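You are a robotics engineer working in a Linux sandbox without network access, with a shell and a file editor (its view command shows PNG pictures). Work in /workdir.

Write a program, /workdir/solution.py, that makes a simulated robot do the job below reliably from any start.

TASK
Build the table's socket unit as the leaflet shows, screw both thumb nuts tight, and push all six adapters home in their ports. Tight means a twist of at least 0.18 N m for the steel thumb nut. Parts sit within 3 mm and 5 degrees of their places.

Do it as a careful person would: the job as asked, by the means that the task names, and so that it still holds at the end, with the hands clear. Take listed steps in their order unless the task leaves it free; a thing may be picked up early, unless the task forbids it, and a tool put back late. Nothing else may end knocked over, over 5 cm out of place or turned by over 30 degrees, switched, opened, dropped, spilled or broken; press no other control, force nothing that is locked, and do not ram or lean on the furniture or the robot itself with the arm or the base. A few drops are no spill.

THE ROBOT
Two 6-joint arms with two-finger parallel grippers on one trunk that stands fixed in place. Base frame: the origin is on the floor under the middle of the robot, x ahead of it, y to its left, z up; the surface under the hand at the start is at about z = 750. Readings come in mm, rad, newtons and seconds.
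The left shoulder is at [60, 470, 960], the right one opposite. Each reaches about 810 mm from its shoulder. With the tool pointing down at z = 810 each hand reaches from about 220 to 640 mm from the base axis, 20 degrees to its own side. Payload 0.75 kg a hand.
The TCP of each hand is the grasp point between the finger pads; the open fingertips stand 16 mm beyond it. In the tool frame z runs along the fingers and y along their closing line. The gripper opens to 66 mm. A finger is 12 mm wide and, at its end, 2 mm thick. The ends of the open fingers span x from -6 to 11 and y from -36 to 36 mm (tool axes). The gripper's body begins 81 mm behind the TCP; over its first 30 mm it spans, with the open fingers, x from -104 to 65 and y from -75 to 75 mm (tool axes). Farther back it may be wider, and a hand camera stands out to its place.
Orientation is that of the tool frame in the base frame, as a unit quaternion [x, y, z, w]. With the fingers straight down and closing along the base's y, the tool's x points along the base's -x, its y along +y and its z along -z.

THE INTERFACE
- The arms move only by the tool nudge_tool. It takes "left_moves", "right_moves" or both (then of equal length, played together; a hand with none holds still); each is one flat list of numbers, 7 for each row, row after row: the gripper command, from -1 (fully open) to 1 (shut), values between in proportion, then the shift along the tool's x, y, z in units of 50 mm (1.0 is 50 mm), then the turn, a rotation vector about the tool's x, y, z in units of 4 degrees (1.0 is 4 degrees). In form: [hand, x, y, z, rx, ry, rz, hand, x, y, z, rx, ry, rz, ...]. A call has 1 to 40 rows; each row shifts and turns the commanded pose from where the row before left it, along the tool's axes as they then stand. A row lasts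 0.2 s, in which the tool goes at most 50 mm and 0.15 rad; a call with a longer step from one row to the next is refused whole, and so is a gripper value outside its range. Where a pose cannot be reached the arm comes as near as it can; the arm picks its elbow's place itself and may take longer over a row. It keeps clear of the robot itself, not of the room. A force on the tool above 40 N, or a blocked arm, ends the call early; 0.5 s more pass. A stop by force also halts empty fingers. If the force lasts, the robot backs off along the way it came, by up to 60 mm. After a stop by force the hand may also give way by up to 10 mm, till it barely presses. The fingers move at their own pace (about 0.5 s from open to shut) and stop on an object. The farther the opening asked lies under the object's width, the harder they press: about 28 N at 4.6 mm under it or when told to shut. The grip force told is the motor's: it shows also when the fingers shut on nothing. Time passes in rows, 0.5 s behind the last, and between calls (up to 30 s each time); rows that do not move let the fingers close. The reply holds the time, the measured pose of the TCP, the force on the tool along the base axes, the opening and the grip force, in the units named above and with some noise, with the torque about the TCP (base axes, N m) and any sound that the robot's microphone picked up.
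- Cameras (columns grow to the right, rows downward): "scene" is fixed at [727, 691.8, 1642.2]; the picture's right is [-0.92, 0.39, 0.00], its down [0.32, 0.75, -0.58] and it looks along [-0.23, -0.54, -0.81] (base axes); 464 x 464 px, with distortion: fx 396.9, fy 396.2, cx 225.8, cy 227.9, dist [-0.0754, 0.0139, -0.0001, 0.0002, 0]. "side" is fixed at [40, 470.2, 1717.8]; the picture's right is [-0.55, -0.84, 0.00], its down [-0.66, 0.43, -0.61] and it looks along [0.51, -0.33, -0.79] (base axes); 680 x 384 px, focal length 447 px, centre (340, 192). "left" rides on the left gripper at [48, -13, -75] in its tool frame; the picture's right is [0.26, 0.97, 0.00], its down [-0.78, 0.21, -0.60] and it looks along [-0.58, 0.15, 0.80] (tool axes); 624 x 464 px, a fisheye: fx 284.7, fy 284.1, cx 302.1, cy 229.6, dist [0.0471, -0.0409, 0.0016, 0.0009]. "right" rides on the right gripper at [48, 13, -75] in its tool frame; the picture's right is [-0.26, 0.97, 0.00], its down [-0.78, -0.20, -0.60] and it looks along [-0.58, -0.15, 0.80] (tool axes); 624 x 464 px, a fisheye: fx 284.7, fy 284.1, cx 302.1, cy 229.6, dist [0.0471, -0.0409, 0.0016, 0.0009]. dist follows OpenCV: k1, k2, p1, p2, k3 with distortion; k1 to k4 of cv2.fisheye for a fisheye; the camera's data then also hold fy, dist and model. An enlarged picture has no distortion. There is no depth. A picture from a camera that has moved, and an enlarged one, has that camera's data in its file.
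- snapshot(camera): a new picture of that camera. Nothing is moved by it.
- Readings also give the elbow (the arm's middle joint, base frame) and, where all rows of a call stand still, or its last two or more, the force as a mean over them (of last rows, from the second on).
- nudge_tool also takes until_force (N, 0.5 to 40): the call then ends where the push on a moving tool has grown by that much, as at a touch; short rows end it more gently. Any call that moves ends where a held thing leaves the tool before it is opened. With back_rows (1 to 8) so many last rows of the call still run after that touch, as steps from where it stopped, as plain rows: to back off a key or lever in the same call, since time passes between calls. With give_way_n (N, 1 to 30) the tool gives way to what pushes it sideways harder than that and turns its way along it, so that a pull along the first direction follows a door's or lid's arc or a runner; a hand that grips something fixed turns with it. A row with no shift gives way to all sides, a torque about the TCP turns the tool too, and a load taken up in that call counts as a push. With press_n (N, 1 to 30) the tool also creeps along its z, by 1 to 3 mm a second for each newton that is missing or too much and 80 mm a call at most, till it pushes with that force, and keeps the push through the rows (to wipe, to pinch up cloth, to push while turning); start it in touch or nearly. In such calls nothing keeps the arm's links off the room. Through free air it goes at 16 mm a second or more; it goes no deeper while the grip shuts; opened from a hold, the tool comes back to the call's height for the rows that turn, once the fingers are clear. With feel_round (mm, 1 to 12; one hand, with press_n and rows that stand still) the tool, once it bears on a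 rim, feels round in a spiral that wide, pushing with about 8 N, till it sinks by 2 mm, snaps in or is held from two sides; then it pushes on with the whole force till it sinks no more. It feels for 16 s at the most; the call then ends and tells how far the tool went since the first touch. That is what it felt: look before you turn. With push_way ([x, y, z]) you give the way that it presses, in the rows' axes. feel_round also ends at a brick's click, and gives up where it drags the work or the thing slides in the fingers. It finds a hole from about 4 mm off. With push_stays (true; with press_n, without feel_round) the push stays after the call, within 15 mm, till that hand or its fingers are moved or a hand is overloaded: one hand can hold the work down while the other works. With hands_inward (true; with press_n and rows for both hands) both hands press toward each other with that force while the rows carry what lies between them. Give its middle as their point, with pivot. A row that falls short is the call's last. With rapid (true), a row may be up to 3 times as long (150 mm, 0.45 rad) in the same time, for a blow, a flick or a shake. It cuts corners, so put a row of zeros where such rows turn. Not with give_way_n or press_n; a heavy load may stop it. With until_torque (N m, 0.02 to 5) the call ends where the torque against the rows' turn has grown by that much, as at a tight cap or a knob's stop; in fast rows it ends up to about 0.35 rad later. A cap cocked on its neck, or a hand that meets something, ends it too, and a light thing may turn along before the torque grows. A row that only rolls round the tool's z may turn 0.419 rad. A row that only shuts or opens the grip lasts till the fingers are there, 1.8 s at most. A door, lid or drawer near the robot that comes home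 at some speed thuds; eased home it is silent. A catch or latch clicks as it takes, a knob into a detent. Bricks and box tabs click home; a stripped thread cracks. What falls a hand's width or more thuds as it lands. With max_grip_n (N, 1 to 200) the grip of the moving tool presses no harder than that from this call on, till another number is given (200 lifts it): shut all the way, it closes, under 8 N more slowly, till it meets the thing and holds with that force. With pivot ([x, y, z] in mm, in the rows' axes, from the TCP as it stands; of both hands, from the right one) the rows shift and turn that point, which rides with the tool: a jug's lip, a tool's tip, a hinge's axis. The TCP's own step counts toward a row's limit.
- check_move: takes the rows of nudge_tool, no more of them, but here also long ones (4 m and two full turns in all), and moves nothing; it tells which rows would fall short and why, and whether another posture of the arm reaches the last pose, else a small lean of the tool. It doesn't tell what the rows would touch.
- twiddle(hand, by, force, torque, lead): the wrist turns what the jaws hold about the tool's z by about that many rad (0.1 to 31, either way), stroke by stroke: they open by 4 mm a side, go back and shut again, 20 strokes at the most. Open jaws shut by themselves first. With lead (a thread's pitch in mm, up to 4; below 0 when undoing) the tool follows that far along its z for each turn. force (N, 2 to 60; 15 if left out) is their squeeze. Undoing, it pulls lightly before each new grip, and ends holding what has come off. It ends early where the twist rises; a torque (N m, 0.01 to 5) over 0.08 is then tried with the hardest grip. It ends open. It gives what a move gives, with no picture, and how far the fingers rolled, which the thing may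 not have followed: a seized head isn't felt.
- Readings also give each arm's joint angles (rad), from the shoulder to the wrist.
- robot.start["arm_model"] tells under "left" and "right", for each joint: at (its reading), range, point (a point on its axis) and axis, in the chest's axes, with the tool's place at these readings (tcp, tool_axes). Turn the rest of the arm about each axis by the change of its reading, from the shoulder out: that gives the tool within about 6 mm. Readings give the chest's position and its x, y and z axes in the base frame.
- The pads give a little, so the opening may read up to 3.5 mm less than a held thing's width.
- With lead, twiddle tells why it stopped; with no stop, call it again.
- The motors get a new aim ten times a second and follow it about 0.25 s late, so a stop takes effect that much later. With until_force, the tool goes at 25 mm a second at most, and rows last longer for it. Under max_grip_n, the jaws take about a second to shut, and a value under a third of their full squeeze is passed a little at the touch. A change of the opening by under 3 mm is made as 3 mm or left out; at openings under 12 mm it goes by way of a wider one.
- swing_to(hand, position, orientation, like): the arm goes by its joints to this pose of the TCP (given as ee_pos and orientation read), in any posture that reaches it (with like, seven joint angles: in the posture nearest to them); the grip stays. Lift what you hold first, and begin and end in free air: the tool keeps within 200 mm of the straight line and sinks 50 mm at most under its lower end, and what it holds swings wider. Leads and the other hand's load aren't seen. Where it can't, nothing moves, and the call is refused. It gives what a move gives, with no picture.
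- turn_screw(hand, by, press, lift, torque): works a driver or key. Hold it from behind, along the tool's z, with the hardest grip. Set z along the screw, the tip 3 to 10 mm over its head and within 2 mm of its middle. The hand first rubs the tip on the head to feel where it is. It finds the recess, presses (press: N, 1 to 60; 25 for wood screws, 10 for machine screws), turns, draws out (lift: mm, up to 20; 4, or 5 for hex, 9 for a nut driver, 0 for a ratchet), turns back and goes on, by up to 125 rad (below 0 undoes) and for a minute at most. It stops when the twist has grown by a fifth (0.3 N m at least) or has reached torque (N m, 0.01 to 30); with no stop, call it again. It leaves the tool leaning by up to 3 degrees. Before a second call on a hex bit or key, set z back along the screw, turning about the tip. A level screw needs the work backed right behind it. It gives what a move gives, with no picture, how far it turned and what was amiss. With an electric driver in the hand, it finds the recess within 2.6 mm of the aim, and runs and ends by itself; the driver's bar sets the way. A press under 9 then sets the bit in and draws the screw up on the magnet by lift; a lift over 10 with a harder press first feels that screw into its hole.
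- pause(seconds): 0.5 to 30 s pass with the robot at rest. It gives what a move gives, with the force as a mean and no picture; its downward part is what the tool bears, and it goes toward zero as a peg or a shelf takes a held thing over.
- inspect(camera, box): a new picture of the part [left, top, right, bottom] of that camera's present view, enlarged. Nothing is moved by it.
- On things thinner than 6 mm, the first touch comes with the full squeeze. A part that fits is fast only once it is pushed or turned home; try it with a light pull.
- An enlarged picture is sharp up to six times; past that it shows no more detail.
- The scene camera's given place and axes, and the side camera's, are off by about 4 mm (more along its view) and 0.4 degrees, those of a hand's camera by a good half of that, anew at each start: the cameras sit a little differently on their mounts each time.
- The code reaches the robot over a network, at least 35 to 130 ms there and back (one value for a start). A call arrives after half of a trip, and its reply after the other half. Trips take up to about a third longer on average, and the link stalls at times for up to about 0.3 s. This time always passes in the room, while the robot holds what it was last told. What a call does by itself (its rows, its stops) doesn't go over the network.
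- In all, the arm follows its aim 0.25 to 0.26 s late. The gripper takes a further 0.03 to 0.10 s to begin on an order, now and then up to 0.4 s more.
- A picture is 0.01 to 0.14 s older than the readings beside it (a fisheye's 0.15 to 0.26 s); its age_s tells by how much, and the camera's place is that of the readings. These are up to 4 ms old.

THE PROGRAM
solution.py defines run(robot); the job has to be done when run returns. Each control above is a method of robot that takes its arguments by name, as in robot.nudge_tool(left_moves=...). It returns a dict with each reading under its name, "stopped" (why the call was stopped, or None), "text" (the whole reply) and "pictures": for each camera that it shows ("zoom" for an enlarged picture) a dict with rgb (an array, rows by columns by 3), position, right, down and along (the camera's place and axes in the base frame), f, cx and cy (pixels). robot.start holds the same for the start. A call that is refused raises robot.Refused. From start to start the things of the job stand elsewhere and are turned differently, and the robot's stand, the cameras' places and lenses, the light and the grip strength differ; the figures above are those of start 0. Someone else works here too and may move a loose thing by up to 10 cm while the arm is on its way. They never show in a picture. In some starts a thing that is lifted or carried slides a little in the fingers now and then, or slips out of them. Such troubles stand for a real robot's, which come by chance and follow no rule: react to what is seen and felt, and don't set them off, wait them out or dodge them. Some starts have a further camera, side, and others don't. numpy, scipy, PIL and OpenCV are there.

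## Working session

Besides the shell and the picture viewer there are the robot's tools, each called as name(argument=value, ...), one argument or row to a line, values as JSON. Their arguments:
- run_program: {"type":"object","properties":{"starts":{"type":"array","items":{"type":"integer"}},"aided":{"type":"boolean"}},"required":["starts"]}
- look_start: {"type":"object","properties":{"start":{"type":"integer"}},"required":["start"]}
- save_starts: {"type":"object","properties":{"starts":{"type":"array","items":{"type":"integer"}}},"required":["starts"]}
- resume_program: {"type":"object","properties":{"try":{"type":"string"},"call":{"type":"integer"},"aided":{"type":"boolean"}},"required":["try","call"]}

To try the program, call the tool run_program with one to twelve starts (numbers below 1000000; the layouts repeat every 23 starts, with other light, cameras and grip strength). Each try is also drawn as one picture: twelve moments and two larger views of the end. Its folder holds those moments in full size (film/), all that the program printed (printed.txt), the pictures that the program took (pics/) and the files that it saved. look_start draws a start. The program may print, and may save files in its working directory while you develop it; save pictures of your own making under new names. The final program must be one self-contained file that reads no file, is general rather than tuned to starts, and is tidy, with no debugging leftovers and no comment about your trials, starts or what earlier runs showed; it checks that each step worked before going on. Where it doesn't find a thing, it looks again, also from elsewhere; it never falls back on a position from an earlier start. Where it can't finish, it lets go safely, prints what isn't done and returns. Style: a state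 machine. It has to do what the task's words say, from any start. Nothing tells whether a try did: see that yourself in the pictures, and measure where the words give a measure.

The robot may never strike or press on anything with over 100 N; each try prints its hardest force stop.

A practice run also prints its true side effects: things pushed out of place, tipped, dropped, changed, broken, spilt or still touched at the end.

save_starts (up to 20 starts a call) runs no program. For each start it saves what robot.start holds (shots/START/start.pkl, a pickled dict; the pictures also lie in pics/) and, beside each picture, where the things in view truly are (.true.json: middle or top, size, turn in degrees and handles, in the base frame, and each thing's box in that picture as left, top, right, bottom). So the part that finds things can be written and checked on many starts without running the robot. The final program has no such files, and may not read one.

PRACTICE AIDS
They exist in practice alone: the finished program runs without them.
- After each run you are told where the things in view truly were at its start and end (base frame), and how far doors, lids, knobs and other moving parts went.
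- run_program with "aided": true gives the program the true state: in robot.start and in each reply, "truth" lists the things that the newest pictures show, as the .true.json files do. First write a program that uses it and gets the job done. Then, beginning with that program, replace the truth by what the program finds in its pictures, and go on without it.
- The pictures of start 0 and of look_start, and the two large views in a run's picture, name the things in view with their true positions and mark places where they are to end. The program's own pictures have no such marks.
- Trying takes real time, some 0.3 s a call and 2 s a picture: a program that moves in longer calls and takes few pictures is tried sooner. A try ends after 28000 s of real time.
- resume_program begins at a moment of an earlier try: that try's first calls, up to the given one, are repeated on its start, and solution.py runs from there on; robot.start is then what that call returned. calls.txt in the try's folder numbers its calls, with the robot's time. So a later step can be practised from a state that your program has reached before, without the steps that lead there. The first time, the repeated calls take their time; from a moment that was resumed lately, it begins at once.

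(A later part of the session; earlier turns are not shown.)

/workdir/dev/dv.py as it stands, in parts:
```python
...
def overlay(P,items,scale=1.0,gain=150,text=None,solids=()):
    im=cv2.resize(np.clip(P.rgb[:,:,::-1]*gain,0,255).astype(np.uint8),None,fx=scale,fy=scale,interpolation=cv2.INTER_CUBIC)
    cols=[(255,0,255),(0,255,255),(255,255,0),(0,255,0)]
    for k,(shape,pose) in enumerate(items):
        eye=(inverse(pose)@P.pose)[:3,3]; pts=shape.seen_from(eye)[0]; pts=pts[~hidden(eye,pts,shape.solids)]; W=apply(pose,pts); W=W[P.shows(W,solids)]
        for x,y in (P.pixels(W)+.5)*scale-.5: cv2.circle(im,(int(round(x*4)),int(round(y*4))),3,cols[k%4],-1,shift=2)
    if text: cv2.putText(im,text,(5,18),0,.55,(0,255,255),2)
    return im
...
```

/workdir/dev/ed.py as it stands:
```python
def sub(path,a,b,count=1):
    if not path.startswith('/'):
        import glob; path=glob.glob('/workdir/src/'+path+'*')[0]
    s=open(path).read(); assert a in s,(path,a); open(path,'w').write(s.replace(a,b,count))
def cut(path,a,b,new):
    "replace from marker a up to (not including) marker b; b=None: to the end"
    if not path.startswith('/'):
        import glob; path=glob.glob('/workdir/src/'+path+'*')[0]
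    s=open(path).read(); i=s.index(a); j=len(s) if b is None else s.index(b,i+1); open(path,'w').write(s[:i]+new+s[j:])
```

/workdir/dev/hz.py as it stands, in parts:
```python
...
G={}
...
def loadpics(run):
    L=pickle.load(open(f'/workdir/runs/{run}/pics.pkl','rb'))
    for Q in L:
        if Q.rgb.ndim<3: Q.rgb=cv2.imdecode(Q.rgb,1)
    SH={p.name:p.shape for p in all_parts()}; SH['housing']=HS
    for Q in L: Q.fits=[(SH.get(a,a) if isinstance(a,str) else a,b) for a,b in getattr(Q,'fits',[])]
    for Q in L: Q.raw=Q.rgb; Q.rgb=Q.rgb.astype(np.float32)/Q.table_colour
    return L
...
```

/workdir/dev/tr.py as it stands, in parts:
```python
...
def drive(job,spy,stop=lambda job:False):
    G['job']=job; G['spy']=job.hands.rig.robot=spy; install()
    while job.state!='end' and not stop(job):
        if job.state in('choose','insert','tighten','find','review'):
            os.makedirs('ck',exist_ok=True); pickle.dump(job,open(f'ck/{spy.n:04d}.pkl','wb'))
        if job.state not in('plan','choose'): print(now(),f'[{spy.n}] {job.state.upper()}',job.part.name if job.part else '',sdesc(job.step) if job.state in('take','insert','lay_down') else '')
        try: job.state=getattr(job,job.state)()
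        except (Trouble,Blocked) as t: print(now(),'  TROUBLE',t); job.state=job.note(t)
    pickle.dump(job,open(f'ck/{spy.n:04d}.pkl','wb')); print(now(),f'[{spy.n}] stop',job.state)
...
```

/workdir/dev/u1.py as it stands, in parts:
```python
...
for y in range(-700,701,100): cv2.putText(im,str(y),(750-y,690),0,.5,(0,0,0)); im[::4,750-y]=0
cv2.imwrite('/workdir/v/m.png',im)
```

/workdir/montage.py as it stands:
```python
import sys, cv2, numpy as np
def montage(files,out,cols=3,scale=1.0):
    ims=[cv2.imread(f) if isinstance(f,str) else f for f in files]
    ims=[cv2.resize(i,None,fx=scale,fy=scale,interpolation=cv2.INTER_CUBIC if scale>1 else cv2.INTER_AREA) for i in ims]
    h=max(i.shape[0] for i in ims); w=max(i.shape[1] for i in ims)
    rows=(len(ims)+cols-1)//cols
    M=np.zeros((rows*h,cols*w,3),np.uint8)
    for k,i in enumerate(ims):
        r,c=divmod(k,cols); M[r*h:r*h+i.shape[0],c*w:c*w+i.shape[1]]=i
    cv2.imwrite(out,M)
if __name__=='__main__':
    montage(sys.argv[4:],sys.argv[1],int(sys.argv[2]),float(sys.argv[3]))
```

run_program(
  starts=[48,53,55,56,60,66],
  aided=true,
)

```text
start 48: the program ran to its end; ended at 102 s after 67 calls; force stops 0; side effects: none; picture: runs/024_start48/film.png
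truly, at the start (base frame, mm): switch module middle [751.0, 377.0, 772.0], turned -169.0 degrees; mains module middle [420.0, 445.0, 776.0], turned -90.0 degrees; mains module middle [510.0, 355.0, 776.0], turned -90.0 degrees; data module middle [600.0, 460.0, 776.0], turned -90.0 degrees; video module middle [383.0, 207.0, 771.0], turned -134.0 degrees; network module middle [722.0, 457.0, 771.0], turned -62.0 degrees; audio module middle [600.0, 405.0, 776.0], turned -90.0 degrees; socket hood middle [613.0, 101.0, 760.0], turned -88.0 degrees; charger middle [411.0, -196.0, 769.0], turned 119.0 degrees; charger middle [378.0, 33.0, 761.0], turned 60.0 degrees; memory stick middle [483.0, -167.0, 790.0], turned -88.0 degrees; video receiver middle [542.0, -254.0, 795.0], turned -88.0 degrees; network adapter middle [592.0, -252.0, 788.0], turned -88.0 degrees; audio receiver middle [538.0, -164.0, 786.0], turned -88.0 degrees; steel thumb nut middle [454.0, -317.0, 763.0], turned 6.0 degrees; steel thumb nut middle [407.0, -255.0, 766.0], turned -88.0 degrees
truly, at the end (base frame, mm): switch module middle [751.0, 377.0, 772.0], turned -169.0 degrees; mains module middle [420.0, 445.0, 776.0], turned -90.0 degrees; mains module middle [510.0, 355.0, 776.0], turned -90.0 degrees; data module middle [600.0, 460.0, 776.0], turned -90.0 degrees; video module middle [383.0, 207.0, 771.0], turned -134.0 degrees; network module middle [722.0, 457.0, 771.0], turned -62.0 degrees; audio module middle [600.0, 405.0, 776.0], turned -90.0 degrees; socket hood middle [613.0, 101.0, 760.0], turned -88.0 degrees; charger middle [411.0, -196.0, 769.0], turned 119.0 degrees; charger middle [378.0, 33.0, 761.0], turned 60.0 degrees; memory stick middle [483.0, -167.0, 790.0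], turned -88.0 degrees; video receiver middle [542.0, -254.0, 795.0], turned -88.0 degrees; network adapter middle [592.0, -252.0, 788.0], turned -88.0 degrees; audio receiver middle [538.0, -164.0, 786.0], turned -88.0 degrees; steel thumb nut middle [454.0, -317.0, 763.0], turned 6.0 degrees; steel thumb nut middle [407.0, -255.0, 766.0], turned -88.0 degrees
CRASH

start 53: the program ran to its end; ended at 216 s after 164 calls; force stops 0; side effects: none; picture: runs/024_start53/film.png
truly, at the start (base frame, mm): switch module middle [724.0, 253.0, 772.0], turned -34.0 degrees; mains module middle [420.0, 345.0, 776.0], turned -90.0 degrees; mains module middle [510.0, 255.0, 776.0], turned -90.0 degrees; data module middle [600.0, 360.0, 776.0], turned -90.0 degrees; video module middle [370.0, 68.0, 771.0], turned -85.0 degrees; network module middle [724.0, 390.0, 771.0], turned 54.0 degrees; audio module middle [600.0, 305.0, 776.0], turned -90.0 degrees; socket hood middle [610.0, -1.0, 760.0], turned -91.0 degrees; charger middle [579.0, -183.0, 767.0], turned -178.0 degrees; charger middle [744.0, -365.0, 761.0], turned -17.0 degrees; memory stick middle [500.0, -255.0, 790.0], turned -90.0 degrees; video receiver middle [555.0, -345.0, 795.0], turned -90.0 degrees; network adapter middle [605.0, -345.0, 788.0], turned -90.0 degrees; audio receiver middle [555.0, -255.0, 786.0], turned -90.0 degrees; steel thumb nut middle [725.0, -273.0, 758.0], turned 92.0 degrees; steel thumb nut middle [420.0, -340.0, 766.0], turned -90.0 degrees
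truly, at the end (base frame, mm): switch module middle [724.0, 253.0, 772.0], turned -34.0 degrees; mains module middle [420.0, 345.0, 776.0], turned -90.0 degrees; mains module middle [510.0, 255.0, 776.0], turned -90.0 degrees; data module middle [600.0, 360.0, 776.0], turned -90.0 degrees; video module middle [370.0, 68.0, 771.0], turned -85.0 degrees; network module middle [724.0, 390.0, 771.0], turned 54.0 degrees; audio module middle [600.0, 305.0, 776.0], turned -90.0 degrees; socket hood middle [610.0, -1.0, 760.0], turned -91.0 degrees; charger middle [579.0, -183.0, 767.0], turned -178.0 degrees; charger middle [744.0, -365.0, 761.0], turned -17.0 degrees; memory stick middle [500.0, -255.0, 790.0], turned -90.0 degrees; video receiver middle [555.0, -345.0, 795.0], turned -90.0 degrees; network adapter middle [605.0, -345.0, 788.0], turned -90.0 degrees; audio receiver middle [555.0, -255.0, 786.0], turned -90.0 degrees; steel thumb nut middle [725.0, -273.0, 758.0], turned 92.0 degrees; steel thumb nut middle [420.0, -340.0, 766.0], turned -90.0 degrees
CRASH

start 55: the program ran to its end; ended at 166 s after 128 calls; force stops 0; side effects: none; picture: runs/024_start55/film.png
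truly, at the start (base frame, mm): switch module middle [419.0, -31.0, 772.0], turned 102.0 degrees; mains module middle [420.0, 245.0, 776.0], turned -90.0 degrees; mains module middle [510.0, 155.0, 776.0], turned -90.0 degrees; data module middle [600.0, 260.0, 776.0], turned -90.0 degrees; video module middle [420.0, 150.0, 776.0], turned -90.0 degrees; network module middle [587.0, 315.0, 771.0], turned -108.0 degrees; audio module middle [600.0, 205.0, 776.0], turned -90.0 degrees; socket hood middle [615.0, -100.0, 760.0], turned -90.0 degrees; charger middle [381.0, -322.0, 770.0], turned -103.0 degrees; charger middle [377.0, -211.0, 761.0], turned -131.0 degrees; memory stick middle [495.0, -364.0, 790.0], turned -90.0 degrees; video receiver middle [550.0, -454.0, 795.0], turned -90.0 degrees; network adapter middle [600.0, -454.0, 788.0], turned -90.0 degrees; audio receiver middle [550.0, -364.0, 786.0], turned -90.0 degrees; steel thumb nut middle [518.0, -301.0, 758.0], turned 5.0 degrees; steel thumb nut middle [415.0, -449.0, 766.0], turned -90.0 degrees
truly, at the end (base frame, mm): switch module middle [419.0, -31.0, 772.0], turned 102.0 degrees; mains module middle [420.0, 245.0, 776.0], turned -90.0 degrees; mains module middle [510.0, 155.0, 776.0], turned -90.0 degrees; data module middle [600.0, 260.0, 776.0], turned -90.0 degrees; video module middle [420.0, 150.0, 776.0], turned -90.0 degrees; network module middle [587.0, 315.0, 771.0], turned -108.0 degrees; audio module middle [600.0, 205.0, 776.0], turned -90.0 degrees; socket hood middle [615.0, -100.0, 760.0], turned -90.0 degrees; charger middle [381.0, -322.0, 770.0], turned -103.0 degrees; charger middle [377.0, -211.0, 761.0], turned -131.0 degrees; memory stick middle [495.0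, -364.0, 790.0], turned -90.0 degrees; video receiver middle [550.0, -454.0, 795.0], turned -90.0 degrees; network adapter middle [600.0, -454.0, 788.0], turned -90.0 degrees; audio receiver middle [550.0, -364.0, 786.0], turned -90.0 degrees; steel thumb nut middle [518.0, -301.0, 758.0], turned 5.0 degrees; steel thumb nut middle [415.0, -449.0, 766.0], turned -90.0 degrees
CRASH

start 56: the program ran to its end; ended at 138 s after 108 calls; force stops 0; side effects: none; picture: runs/024_start56/film.png
truly, at the start (base frame, mm): switch module middle [406.0, 38.0, 772.0], turned -167.0 degrees; mains module middle [430.0, 356.0, 776.0], turned -99.0 degrees; mains module middle [505.0, 253.0, 776.0], turned -99.0 degrees; data module middle [610.0, 344.0, 776.0], turned -99.0 degrees; video module middle [659.0, 403.0, 771.0], turned -154.0 degrees; network module middle [772.0, 282.0, 771.0], turned 85.0 degrees; audio module middle [602.0, 289.0, 776.0], turned -99.0 degrees; socket hood middle [623.0, 10.0, 760.0], turned -90.0 degrees; charger middle [450.0, -417.0, 764.0], turned -151.0 degrees; charger middle [378.0, -259.0, 768.0], turned -100.0 degrees; memory stick middle [497.0, -259.0, 790.0], turned -92.0 degrees; video receiver middle [549.0, -351.0, 795.0], turned -92.0 degrees; network adapter middle [599.0, -352.0, 788.0], turned -92.0 degrees; audio receiver middle [552.0, -261.0, 786.0], turned -92.0 degrees; steel thumb nut middle [431.0, -31.0, 758.0], turned 115.0 degrees; steel thumb nut middle [415.0, -342.0, 766.0], turned -92.0 degrees
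truly, at the end (base frame, mm): switch module middle [406.0, 38.0, 772.0], turned -167.0 degrees; mains module middle [430.0, 356.0, 776.0], turned -99.0 degrees; mains module middle [505.0, 253.0, 776.0], turned -99.0 degrees; data module middle [610.0, 344.0, 776.0], turned -99.0 degrees; video module middle [659.0, 403.0, 771.0], turned -154.0 degrees; network module middle [772.0, 282.0, 771.0], turned 85.0 degrees; audio module middle [602.0, 289.0, 776.0], turned -99.0 degrees; socket hood middle [623.0, 10.0, 760.0], turned -90.0 degrees; charger middle [450.0, -417.0, 764.0], turned -151.0 degrees; charger middle [378.0, -259.0, 768.0], turned -100.0 degrees; memory stick middle [497.0, -259.0, 790.0], turned -92.0 degrees; video receiver middle [549.0, -351.0, 795.0], turned -92.0 degrees; network adapter middle [599.0, -352.0, 788.0], turned -92.0 degrees; audio receiver middle [552.0, -261.0, 786.0], turned -92.0 degrees; steel thumb nut middle [431.0, -31.0, 758.0], turned 115.0 degrees; steel thumb nut middle [415.0, -342.0, 766.0], turned -92.0 degrees
CRASH

start 60: the program ran to its end; ended at 135 s after 106 calls; force stops 0; side effects: none; picture: runs/024_start60/film.png
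truly, at the start (base frame, mm): switch module middle [650.0, 350.0, 777.0], turned -90.0 degrees; mains module middle [470.0, 445.0, 776.0], turned -90.0 degrees; mains module middle [458.0, 159.0, 771.0], turned -30.0 degrees; data module middle [650.0, 460.0, 776.0], turned -90.0 degrees; video module middle [736.0, 393.0, 771.0], turned 36.0 degrees; network module middle [623.0, 524.0, 771.0], turned 95.0 degrees; audio module middle [650.0, 405.0, 776.0], turned -90.0 degrees; socket hood middle [665.0, 100.0, 760.0], turned -90.0 degrees; charger middle [455.0, 53.0, 761.0], turned 128.0 degrees; charger middle [538.0, -324.0, 761.0], turned 96.0 degrees; memory stick middle [550.0, -155.0, 790.0], turned -90.0 degrees; video receiver middle [605.0, -245.0, 795.0], turned -90.0 degrees; network adapter middle [655.0, -245.0, 788.0], turned -90.0 degrees; audio receiver middle [605.0, -155.0, 786.0], turned -90.0 degrees; steel thumb nut middle [436.0, -52.0, 758.0], turned 179.0 degrees; steel thumb nut middle [470.0, -240.0, 766.0], turned -90.0 degrees
truly, at the end (base frame, mm): switch module middle [650.0, 350.0, 777.0], turned -90.0 degrees; mains module middle [470.0, 445.0, 776.0], turned -90.0 degrees; mains module middle [458.0, 159.0, 771.0], turned -30.0 degrees; data module middle [650.0, 460.0, 776.0], turned -90.0 degrees; video module middle [736.0, 393.0, 771.0], turned 36.0 degrees; network module middle [623.0, 524.0, 771.0], turned 95.0 degrees; audio module middle [650.0, 405.0, 776.0], turned -90.0 degrees; socket hood middle [665.0, 100.0, 760.0], turned -90.0 degrees; charger middle [455.0, 53.0, 761.0], turned 128.0 degrees; charger middle [538.0, -324.0, 761.0], turned 96.0 degrees; memory stick middle [550.0, -155.0, 790.0],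 turned -90.0 degrees; video receiver middle [605.0, -245.0, 795.0], turned -90.0 degrees; network adapter middle [655.0, -245.0, 788.0], turned -90.0 degrees; audio receiver middle [605.0, -155.0, 786.0], turned -90.0 degrees; steel thumb nut middle [436.0, -52.0, 758.0], turned 179.0 degrees; steel thumb nut middle [470.0, -240.0, 766.0], turned -90.0 degrees
CRASH

start 66: the program ran to its end; ended at 188 s after 141 calls; force stops 0; side effects: none; picture: runs/024_start66/film.png
truly, at the start (base frame, mm): switch module middle [600.0, 200.0, 777.0], turned -90.0 degrees; mains module middle [420.0, 295.0, 776.0], turned -90.0 degrees; mains module middle [540.0, 364.0, 771.0], turned -89.0 degrees; data module middle [600.0, 310.0, 776.0], turned -90.0 degrees; video module middle [401.0, 63.0, 771.0], turned -8.0 degrees; network module middle [744.0, 211.0, 771.0], turned 104.0 degrees; audio module middle [600.0, 255.0, 776.0], turned -90.0 degrees; socket hood middle [625.0, -51.0, 760.0], turned -88.0 degrees; charger middle [398.0, -300.0, 769.0], turned -165.0 degrees; charger middle [383.0, -449.0, 765.0], turned -178.0 degrees; memory stick middle [503.0, -301.0, 790.0], turned -91.0 degrees; video receiver middle [557.0, -392.0, 795.0], turned -91.0 degrees; network adapter middle [607.0, -393.0, 788.0], turned -91.0 degrees; audio receiver middle [558.0, -302.0, 786.0], turned -91.0 degrees; steel thumb nut middle [423.0, -205.0, 758.0], turned -128.0 degrees; steel thumb nut middle [422.0, -385.0, 766.0], turned -91.0 degrees
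truly, at the end (base frame, mm): switch module middle [600.0, 200.0, 777.0], turned -90.0 degrees; mains module middle [420.0, 295.0, 776.0], turned -90.0 degrees; mains module middle [540.0, 364.0, 771.0], turned -89.0 degrees; data module middle [600.0, 310.0, 776.0], turned -90.0 degrees; video module middle [401.0, 63.0, 771.0], turned -8.0 degrees; network module middle [744.0, 211.0, 771.0], turned 104.0 degrees; audio module middle [600.0, 255.0, 776.0], turned -90.0 degrees; socket hood middle [625.0, -51.0, 760.0], turned -88.0 degrees; charger middle [398.0, -300.0, 769.0], turned -165.0 degrees; charger middle [383.0, -449.0, 765.0], turned -178.0 degrees; memory stick middle [503.0, -301.0, 790.0], turned -91.0 degrees; video receiver middle [557.0, -392.0, 795.0], turned -91.0 degrees; network adapter middle [607.0, -393.0, 788.0], turned -91.0 degrees; audio receiver middle [558.0, -302.0, 786.0], turned -91.0 degrees; steel thumb nut middle [423.0, -205.0, 758.0], turned -128.0 degrees; steel thumb nut middle [422.0, -385.0, 766.0], turned -91.0 degrees
CRASH
```

```bash
cd /workdir; for s in 48 53 55 56 60 66; do tail -3 runs/024_start$s/log.txt | cut -c1-200; done; python3 dev/lg.py 024_start53 -'!' | sed 's/ T \[.*//' | cut -c1-130 | head -90
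```

```text
                    ~~~~^^^^^^^^^^^^^^^^^^^^^^^^^^^^
FileNotFoundError: [Errno 2] No such file or directory: 'ck/0067.pkl'
real 138 s
                    ~~~~^^^^^^^^^^^^^^^^^^^^^^^^^^^^
FileNotFoundError: [Errno 2] No such file or directory: 'ck/0164.pkl'
real 343 s
                    ~~~~^^^^^^^^^^^^^^^^^^^^^^^^^^^^
FileNotFoundError: [Errno 2] No such file or directory: 'ck/0128.pkl'
real 266 s
                    ~~~~^^^^^^^^^^^^^^^^^^^^^^^^^^^^
FileNotFoundError: [Errno 2] No such file or directory: 'ck/0108.pkl'
real 220 s
                    ~~~~^^^^^^^^^^^^^^^^^^^^^^^^^^^^
FileNotFoundError: [Errno 2] No such file or directory: 'ck/0106.pkl'
real 217 s
                    ~~~~^^^^^^^^^^^^^^^^^^^^^^^^^^^^
FileNotFoundError: [Errno 2] No such file or directory: 'ck/0141.pkl'
real 295 s
== 024_start53
0 [0] CALIBRATE
12.8 #1 housing [0 0 0] r[-0.0 -0.0 -0.0]
23.8 #2 housing [0.1 -0.1 0.1] r[0.0 -0.0 0]
29.2 #3 housing [-0.3 0.1 -0.3] r[-0.0 -0.0 -0.0]
33.9 #4 housing [0.3 0.1 0.1] r[0.0 -0.1 -0.0]
47.4 #6 housing [0 -0.1 0] r[0.0 0.0 0]
51.1 #7 housing [-0.3 0.1 -0.2] r[-0.0 0.0 -0.0]
58.2 #8 housing [0.3 0 0.2] r[-0.0 -0.0 0]
68 #9 housing [-0.1 -0.1 0.2] r[-0.0 0.0 0.0]
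68 [26] SURVEY
79.7 #11 red plug sup 0.52 n 181 moved [-6.1 -7.3 -7.5] [0.1 -0.1 0] T[510 255 776] y-90 t0
79.7 #11 red plug sup 0.44 n 212 moved [-2.1 -1.5 -11.5] [-41.2 4.7 7.7] T[510 255 776] y-90 t0
79.7 #11 red module sup 0.93 n 172 moved [0.8 2.8 10.1] [-0.2 -0.9 89.9] T[510 255 776] y-90 t0
79.7 identify red [516 246] -> ['red module']
79.7 #12 blue plug sup 0.38 n 56 moved [-4.9 7.7 -4.4] [0 0.1 3.2] T[600 360 776] y-90 t0
79.7 #12 blue plug sup 0.52 n 80 moved [6.9 -18.4 3.4] [-35.6 -9.4 -0.4] T[600 360 776] y-90 t0
79.7 #12 blue module sup 0.89 n 146 moved [3.5 -1.2 4.5] [-0.3 0.8 90] T[600 360 776] y-90 t0
79.7 identify blue [608 360] -> ['blue module']
79.7 #13 green plug sup 0.34 n 102 moved [16.3 1.7 -0.0] [0.1 0 66.7] T[370 68 771] y-85 t0
79.7 #13 green plug sup 0.44 n 101 moved [-14.8 -12.5 3.5] [-32.6 26.1 4.2] T[370 68 771] y-85 t0
79.7 #13 green module sup 0.98 n 147 moved [-5.9 -3.5 3.0] [0 -0.3 95.2] T[370 68 771] y-85 t0
79.7 identify green [374 54] -> ['green module']
79.7 #14 yellow plug sup 0.46 n 118 moved [-1.9 11.9 -7.9] [-0.5 -1.2 144.9] T[724 390 771] y54 t0
79.7 #14 yellow plug sup 0.54 n 122 moved [5.7 -0.6 -9.0] [-9.8 1.3 7.8] T[724 390 771] y54 t0
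79.7 #14 yellow module sup 0.90 n 142 moved [-1.5 -1.9 1.5] [-0.5 0.1 53.3] T[724 390 771] y54 t0
79.7 identify yellow [744 392] -> ['yellow module']
79.7 #15 orange plug sup 0.45 n 68 moved [-15.9 -1.8 3.0] [0.9 0.9 91.4] T[600 305 776] y-90 t0
79.7 #15 orange plug sup 0.50 n 49 moved [-0.7 6.6 2.6] [3.3 -12.1 12.2] T[600 305 776] y-90 t0
79.7 #15 orange module sup 0.92 n 131 moved [-2.1 0.2 5.4] [0.1 0.1 89.9] T[600 305 776] y-90 t0
79.7 identify orange [614 300] -> ['orange module']
79.7 #16 red plug sup 0.15 n 236 moved [-4.6 -25.1 2.6] [-0.1 -0.2 -21.3] T[724 253 772] y-34 t0
79.7 #16 red plug sup 0.20 n 185 moved [10.9 -27.6 -7.5] [20.9 88.2 -20.4] T[724 253 772] y-34 t0
79.7 identify red [764 238] -> []
79.7 #17 yellow plug sup 0.38 n 93 moved [17.6 -1.0 0.4] [0 0 -2.4] T[600 360 776] y-90 t0
79.7 #17 yellow plug sup 0.49 n 58 moved [0.1 -1.4 -0.6] [8.8 -3.6 2.8] T[600 360 776] y-90 t0
79.7 #17 yellow plug sup 0.45 n 118 moved [-3.3 -28.6 4.6] [69.2 69 -69.6] T[420 345 776] y-90 t0
79.7 #17 yellow plug sup 0.54 n 105 moved [-1.4 3.6 -5.9] [17.8 21.6 12.5] T[420 345 776] y-90 t0
79.7 identify yellow [490 466] -> []
79.7 #18 yellow plug sup 0.30 n 117 moved [-14 -29.8 2.9] [-0.1 0.1 0.3] T[420 345 776] y-90 t0
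79.7 #18 yellow plug sup 0.37 n 109 moved [-8.7 -18.0 7.0] [-29.2 19.6 20] T[420 345 776] y-90 t0
79.7 #18 yellow plug sup 0.32 n 123 moved [-21.5 -71.8 9.2] [-125.1 4.4 125] T[420 345 776] y-90 t0
79.7 #18 yellow plug sup 0.32 n 120 moved [3.3 -2.2 6.0] [-8.7 2.9 7.9] T[420 345 776] y-90 t0
79.7 identify yellow [476 528] -> []
79.7 #19 yellow plug sup 0.02 n 60 moved [27.8 21.3 0.0] [0 0 84] T[600 360 776] y-90 t0
79.7 #19 yellow plug sup 0.04 n 60 moved [7.9 6.4 0.5] [0 0 83.7] T[600 360 776] y-90 t0
79.7 identify yellow [484 572] -> []
79.7 #20 orange plug sup 0.00 n 0 moved [0 0 0] [0 0 0] T[600 360 776] y-90 t0
79.7 #20 orange plug sup 0.00 n 0 moved [0 0 0] [0 0 0] T[600 360 776] y-90 t0
79.7 identify orange [502 594] -> []
79.7 #21 orange plug sup 0.38 n 91 moved [26.8 -20.1 0.9] [0.1 0.3 155.3] T[420 345 776] y-90 t0
79.7 #21 orange plug sup 0.56 n 61 moved [-2.3 10.0 0.3] [11.8 0.6 15.7] T[420 345 776] y-90 t0
79.7 #21 orange plug sup 0.47 n 102 moved [39.9 -42.9 0.1] [0.1 0 -131.6] T[420 345 776] y-90 t0
79.7 #21 orange plug sup 0.57 n 96 moved [1.7 -0.4 6.7] [-21.2 -9.1 2.5] T[420 345 776] y-90 t0
79.7 identify orange [406 554] -> []
79.7 #22 orange plug sup 0.27 n 91 moved [-1.7 6.9 -2.4] [0 -0.1 155.7] T[420 345 776] y-90 t0
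79.7 #22 orange plug sup 0.34 n 102 moved [9.1 -15.3 -1.5] [0.1 0 -131.9] T[420 345 776] y-90 t0
79.7 #22 orange plug sup 0.38 n 95 moved [2.5 -0.6 10.8] [-43.6 8 1] T[420 345 776] y-90 t0
79.7 identify orange [438 526] -> []
79.7 #23 black module sup 0.38 n 157 moved [-5.1 -21.3 2.4] [0.2 -0.4 89.5] T[724 390 771] y54 t0
79.7 #23 black module sup 0.65 n 43 moved [-41.4 20.3 0.6] [-0.2 0 31.2] T[724 390 771] y54 t0
79.7 identify black [816 490] -> []
79.7 #24 black module sup 0.63 n 159 moved [-1.4 -11.2 -1.5] [0 0.1 69.4] T[420 345 776] y-90 t0
79.7 #24 black module sup 0.73 n 144 moved [-0.1 -15.7 19.6] [89.9 -2.8 -3.1] T[420 345 776] y-90 t0
79.7 identify black [428 574] -> []
79.7 #25 black module sup 0.42 n 156 moved [0.7 -17.5 2.0] [-0.1 0 89.6] T[420 345 776] y-90 t0
79.7 #25 black module sup 0.63 n 148 moved [-0.7 -24.3 -17.0] [69.5 68.9 -68.9] T[420 345 776] y-90 t0
79.7 identify black [416 486] -> []
79.7 #26 white plug sup 0.51 n 225 moved [3 -12.8 5.7] [0.1 0 0.2] T[420 345 776] y-90 t0
79.7 #26 white plug sup 0.55 n 219 moved [7.7 0.8 0.3] [-18.2 11 9.1] T[420 345 776] y-90 t0
79.7 #26 white module sup 0.97 n 199 moved [10.2 -1.2 5.9] [-1.4 -0.1 90.1] T[420 345 776] y-90 t0
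79.7 identify white [410 344] -> ['white module']
79.7 #27 grey hood sup 0.58 n 516 moved [-56.2 98.2 -3.4] [0 -0.3 -2.7] T[420 345 776] y-90 t0
79.7 identify grey [434 532] -> []
79.7 #28 grey hood sup 0.47 n 649 moved [132.3 -92.1 -22.3] [0.4 0.4 121.5] T[724 390 771] y54 t0
79.7 identify grey [812 492] -> []
79.7 #29 grey hood sup 0.44 n 207 moved [-87.1 -99.5 -6.7] [-0.2 -0.1 5.9] T[724 253 772] y-34 t0
79.7 identify grey [744 246] -> []
79.7 #30 white plug sup 0.28 n 210 moved [43.2 9.5 2.7] [0.7 0.1 -58.6] T[724 390 771] y54 t0
79.7 #30 white plug sup 0.23 n 216 moved [25.7 33.5 -2.9] [0.3 0.1 119.9] T[724 390 771] y54 t0
79.7 identify white [834 392] -> []
79.7 #31 white plug sup 0.17 n 190 moved [-4.0 -55.1 1.0] [-0.1 0.1 -95.1] T[724 253 772] y-34 t0
79.7 #31 white plug sup 0.17 n 185 moved [-19.1 -33.7 -0.2] [0 0.2 86.6] T[724 253 772] y-34 t0
79.7 identify white [844 298] -> []
79.7 #32 white plug sup 0.24 n 232 moved [-3.1 -74.2 4.5] [-0.7 0.6 178] T[724 253 772] y-34 t0
79.7 #32 white plug sup 0.23 n 229 moved [24.3 -42.6 13.6] [-132 -122.4 -0.2] T[724 253 772] y-34 t0
79.7 identify white [842 244] -> []
79.7 #33 right nut sup 0.33 n 64 moved [-2.4 18.1 12.6] [89.6 9.1 9.2] T[724 390 771] y54 t0
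79.7 #33 right nut sup 0.28 n 86 moved [-11.6 14.2 2] [0.1 -0.4 -0.2] T[724 390 771] y54 t0
79.7 identify steel [850 446] -> []
```

```bash
cd /workdir/dev && python3 - <<'E'
from ed import *
sub('/workdir/dev/tr.py',"    G['job']=job; G['spy']","    os.makedirs('ck',exist_ok=True); G['job']=job; G['spy']")
E
cat > u4.py <<'E'
from hz import *
from dv import overlay
from montage import montage
ims=[]
for run in sys.argv[1:]:
    L=loadpics(run)
    for i,P in enumerate(L):
        if P.lens=='fisheye' and P.tag.startswith('survey'):
            im=overlay(P,[]); cv2.putText(im,f'{run} {i}',(5,24),0,0.8,(0,255,255),2); ims.append(im)
montage(ims[:9],'/workdir/v/m.png',3,0.9)
E
python3 u4.py 024_start53 024_start48; for s in 48 53 55 56 60 66; do grep -h ' view ' ../runs/024_start$s/log.txt | cut -c1-170 | sed "s/'//g; s/ module/M/g; s/ plug/P/g" | tail -n 4; echo; done
```

```text
  75.5   view right [ 532. -335. 1055.] missing [whiteM, redM, blueM, greenM, yellowM, orangeM, grey hood, greenP,
  88.3   view right [ 443.    7. 1059.] missing [whiteM, blueM, yellowM]
 100.1   view left [ 480.  341. 1077.] missing []

 191.6   view left [ 614.  365. 1058.] missing [blackM, whiteP]
 197.2   view left [ 641.  337. 1046.] missing [whiteP]
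 205.2   view left [ 528.  400. 1069.] missing [whiteP]
 214.4   view right [ 470. -505. 1078.] missing [whiteP]

 147.9   view left [ 654.  257. 1071.] missing [whiteP]
 153.1   view left [ 601.  348. 1046.] missing [whiteP]
 159.2   view left [ 532.  560. 1062.] missing [whiteP]
 165.9   view left [ 291.  -27. 1065.] missing []

 114.7   view left [ 520.  120. 1070.] missing [greenP, yellowP]
 120.5   view left [ 653.  480. 1067.] missing [greenP, yellowP]
 130.6   view right [ 504. -361. 1041.] missing [greenP, yellowP]
 136.4   view right [ 696. -409. 1033.] missing []

 117.4   view left [ 450.    8. 1054.] missing [yellowP]
 121.1   view left [ 537.  343. 1040.] missing [yellowP]
 127.3   view right [ 505. -469. 1056.] missing [yellowP]
 133.3   view right [ 579. -400. 1078.] missing []

 166.7   view left [ 589.  423. 1044.] missing [yellowP]
 170.4   view left [ 507.  411. 1057.] missing [yellowP]
 181.5   view right [ 504. -589. 1059.] missing [yellowP]
 187.5   view right [ 689. -339.  991.] missing []
```

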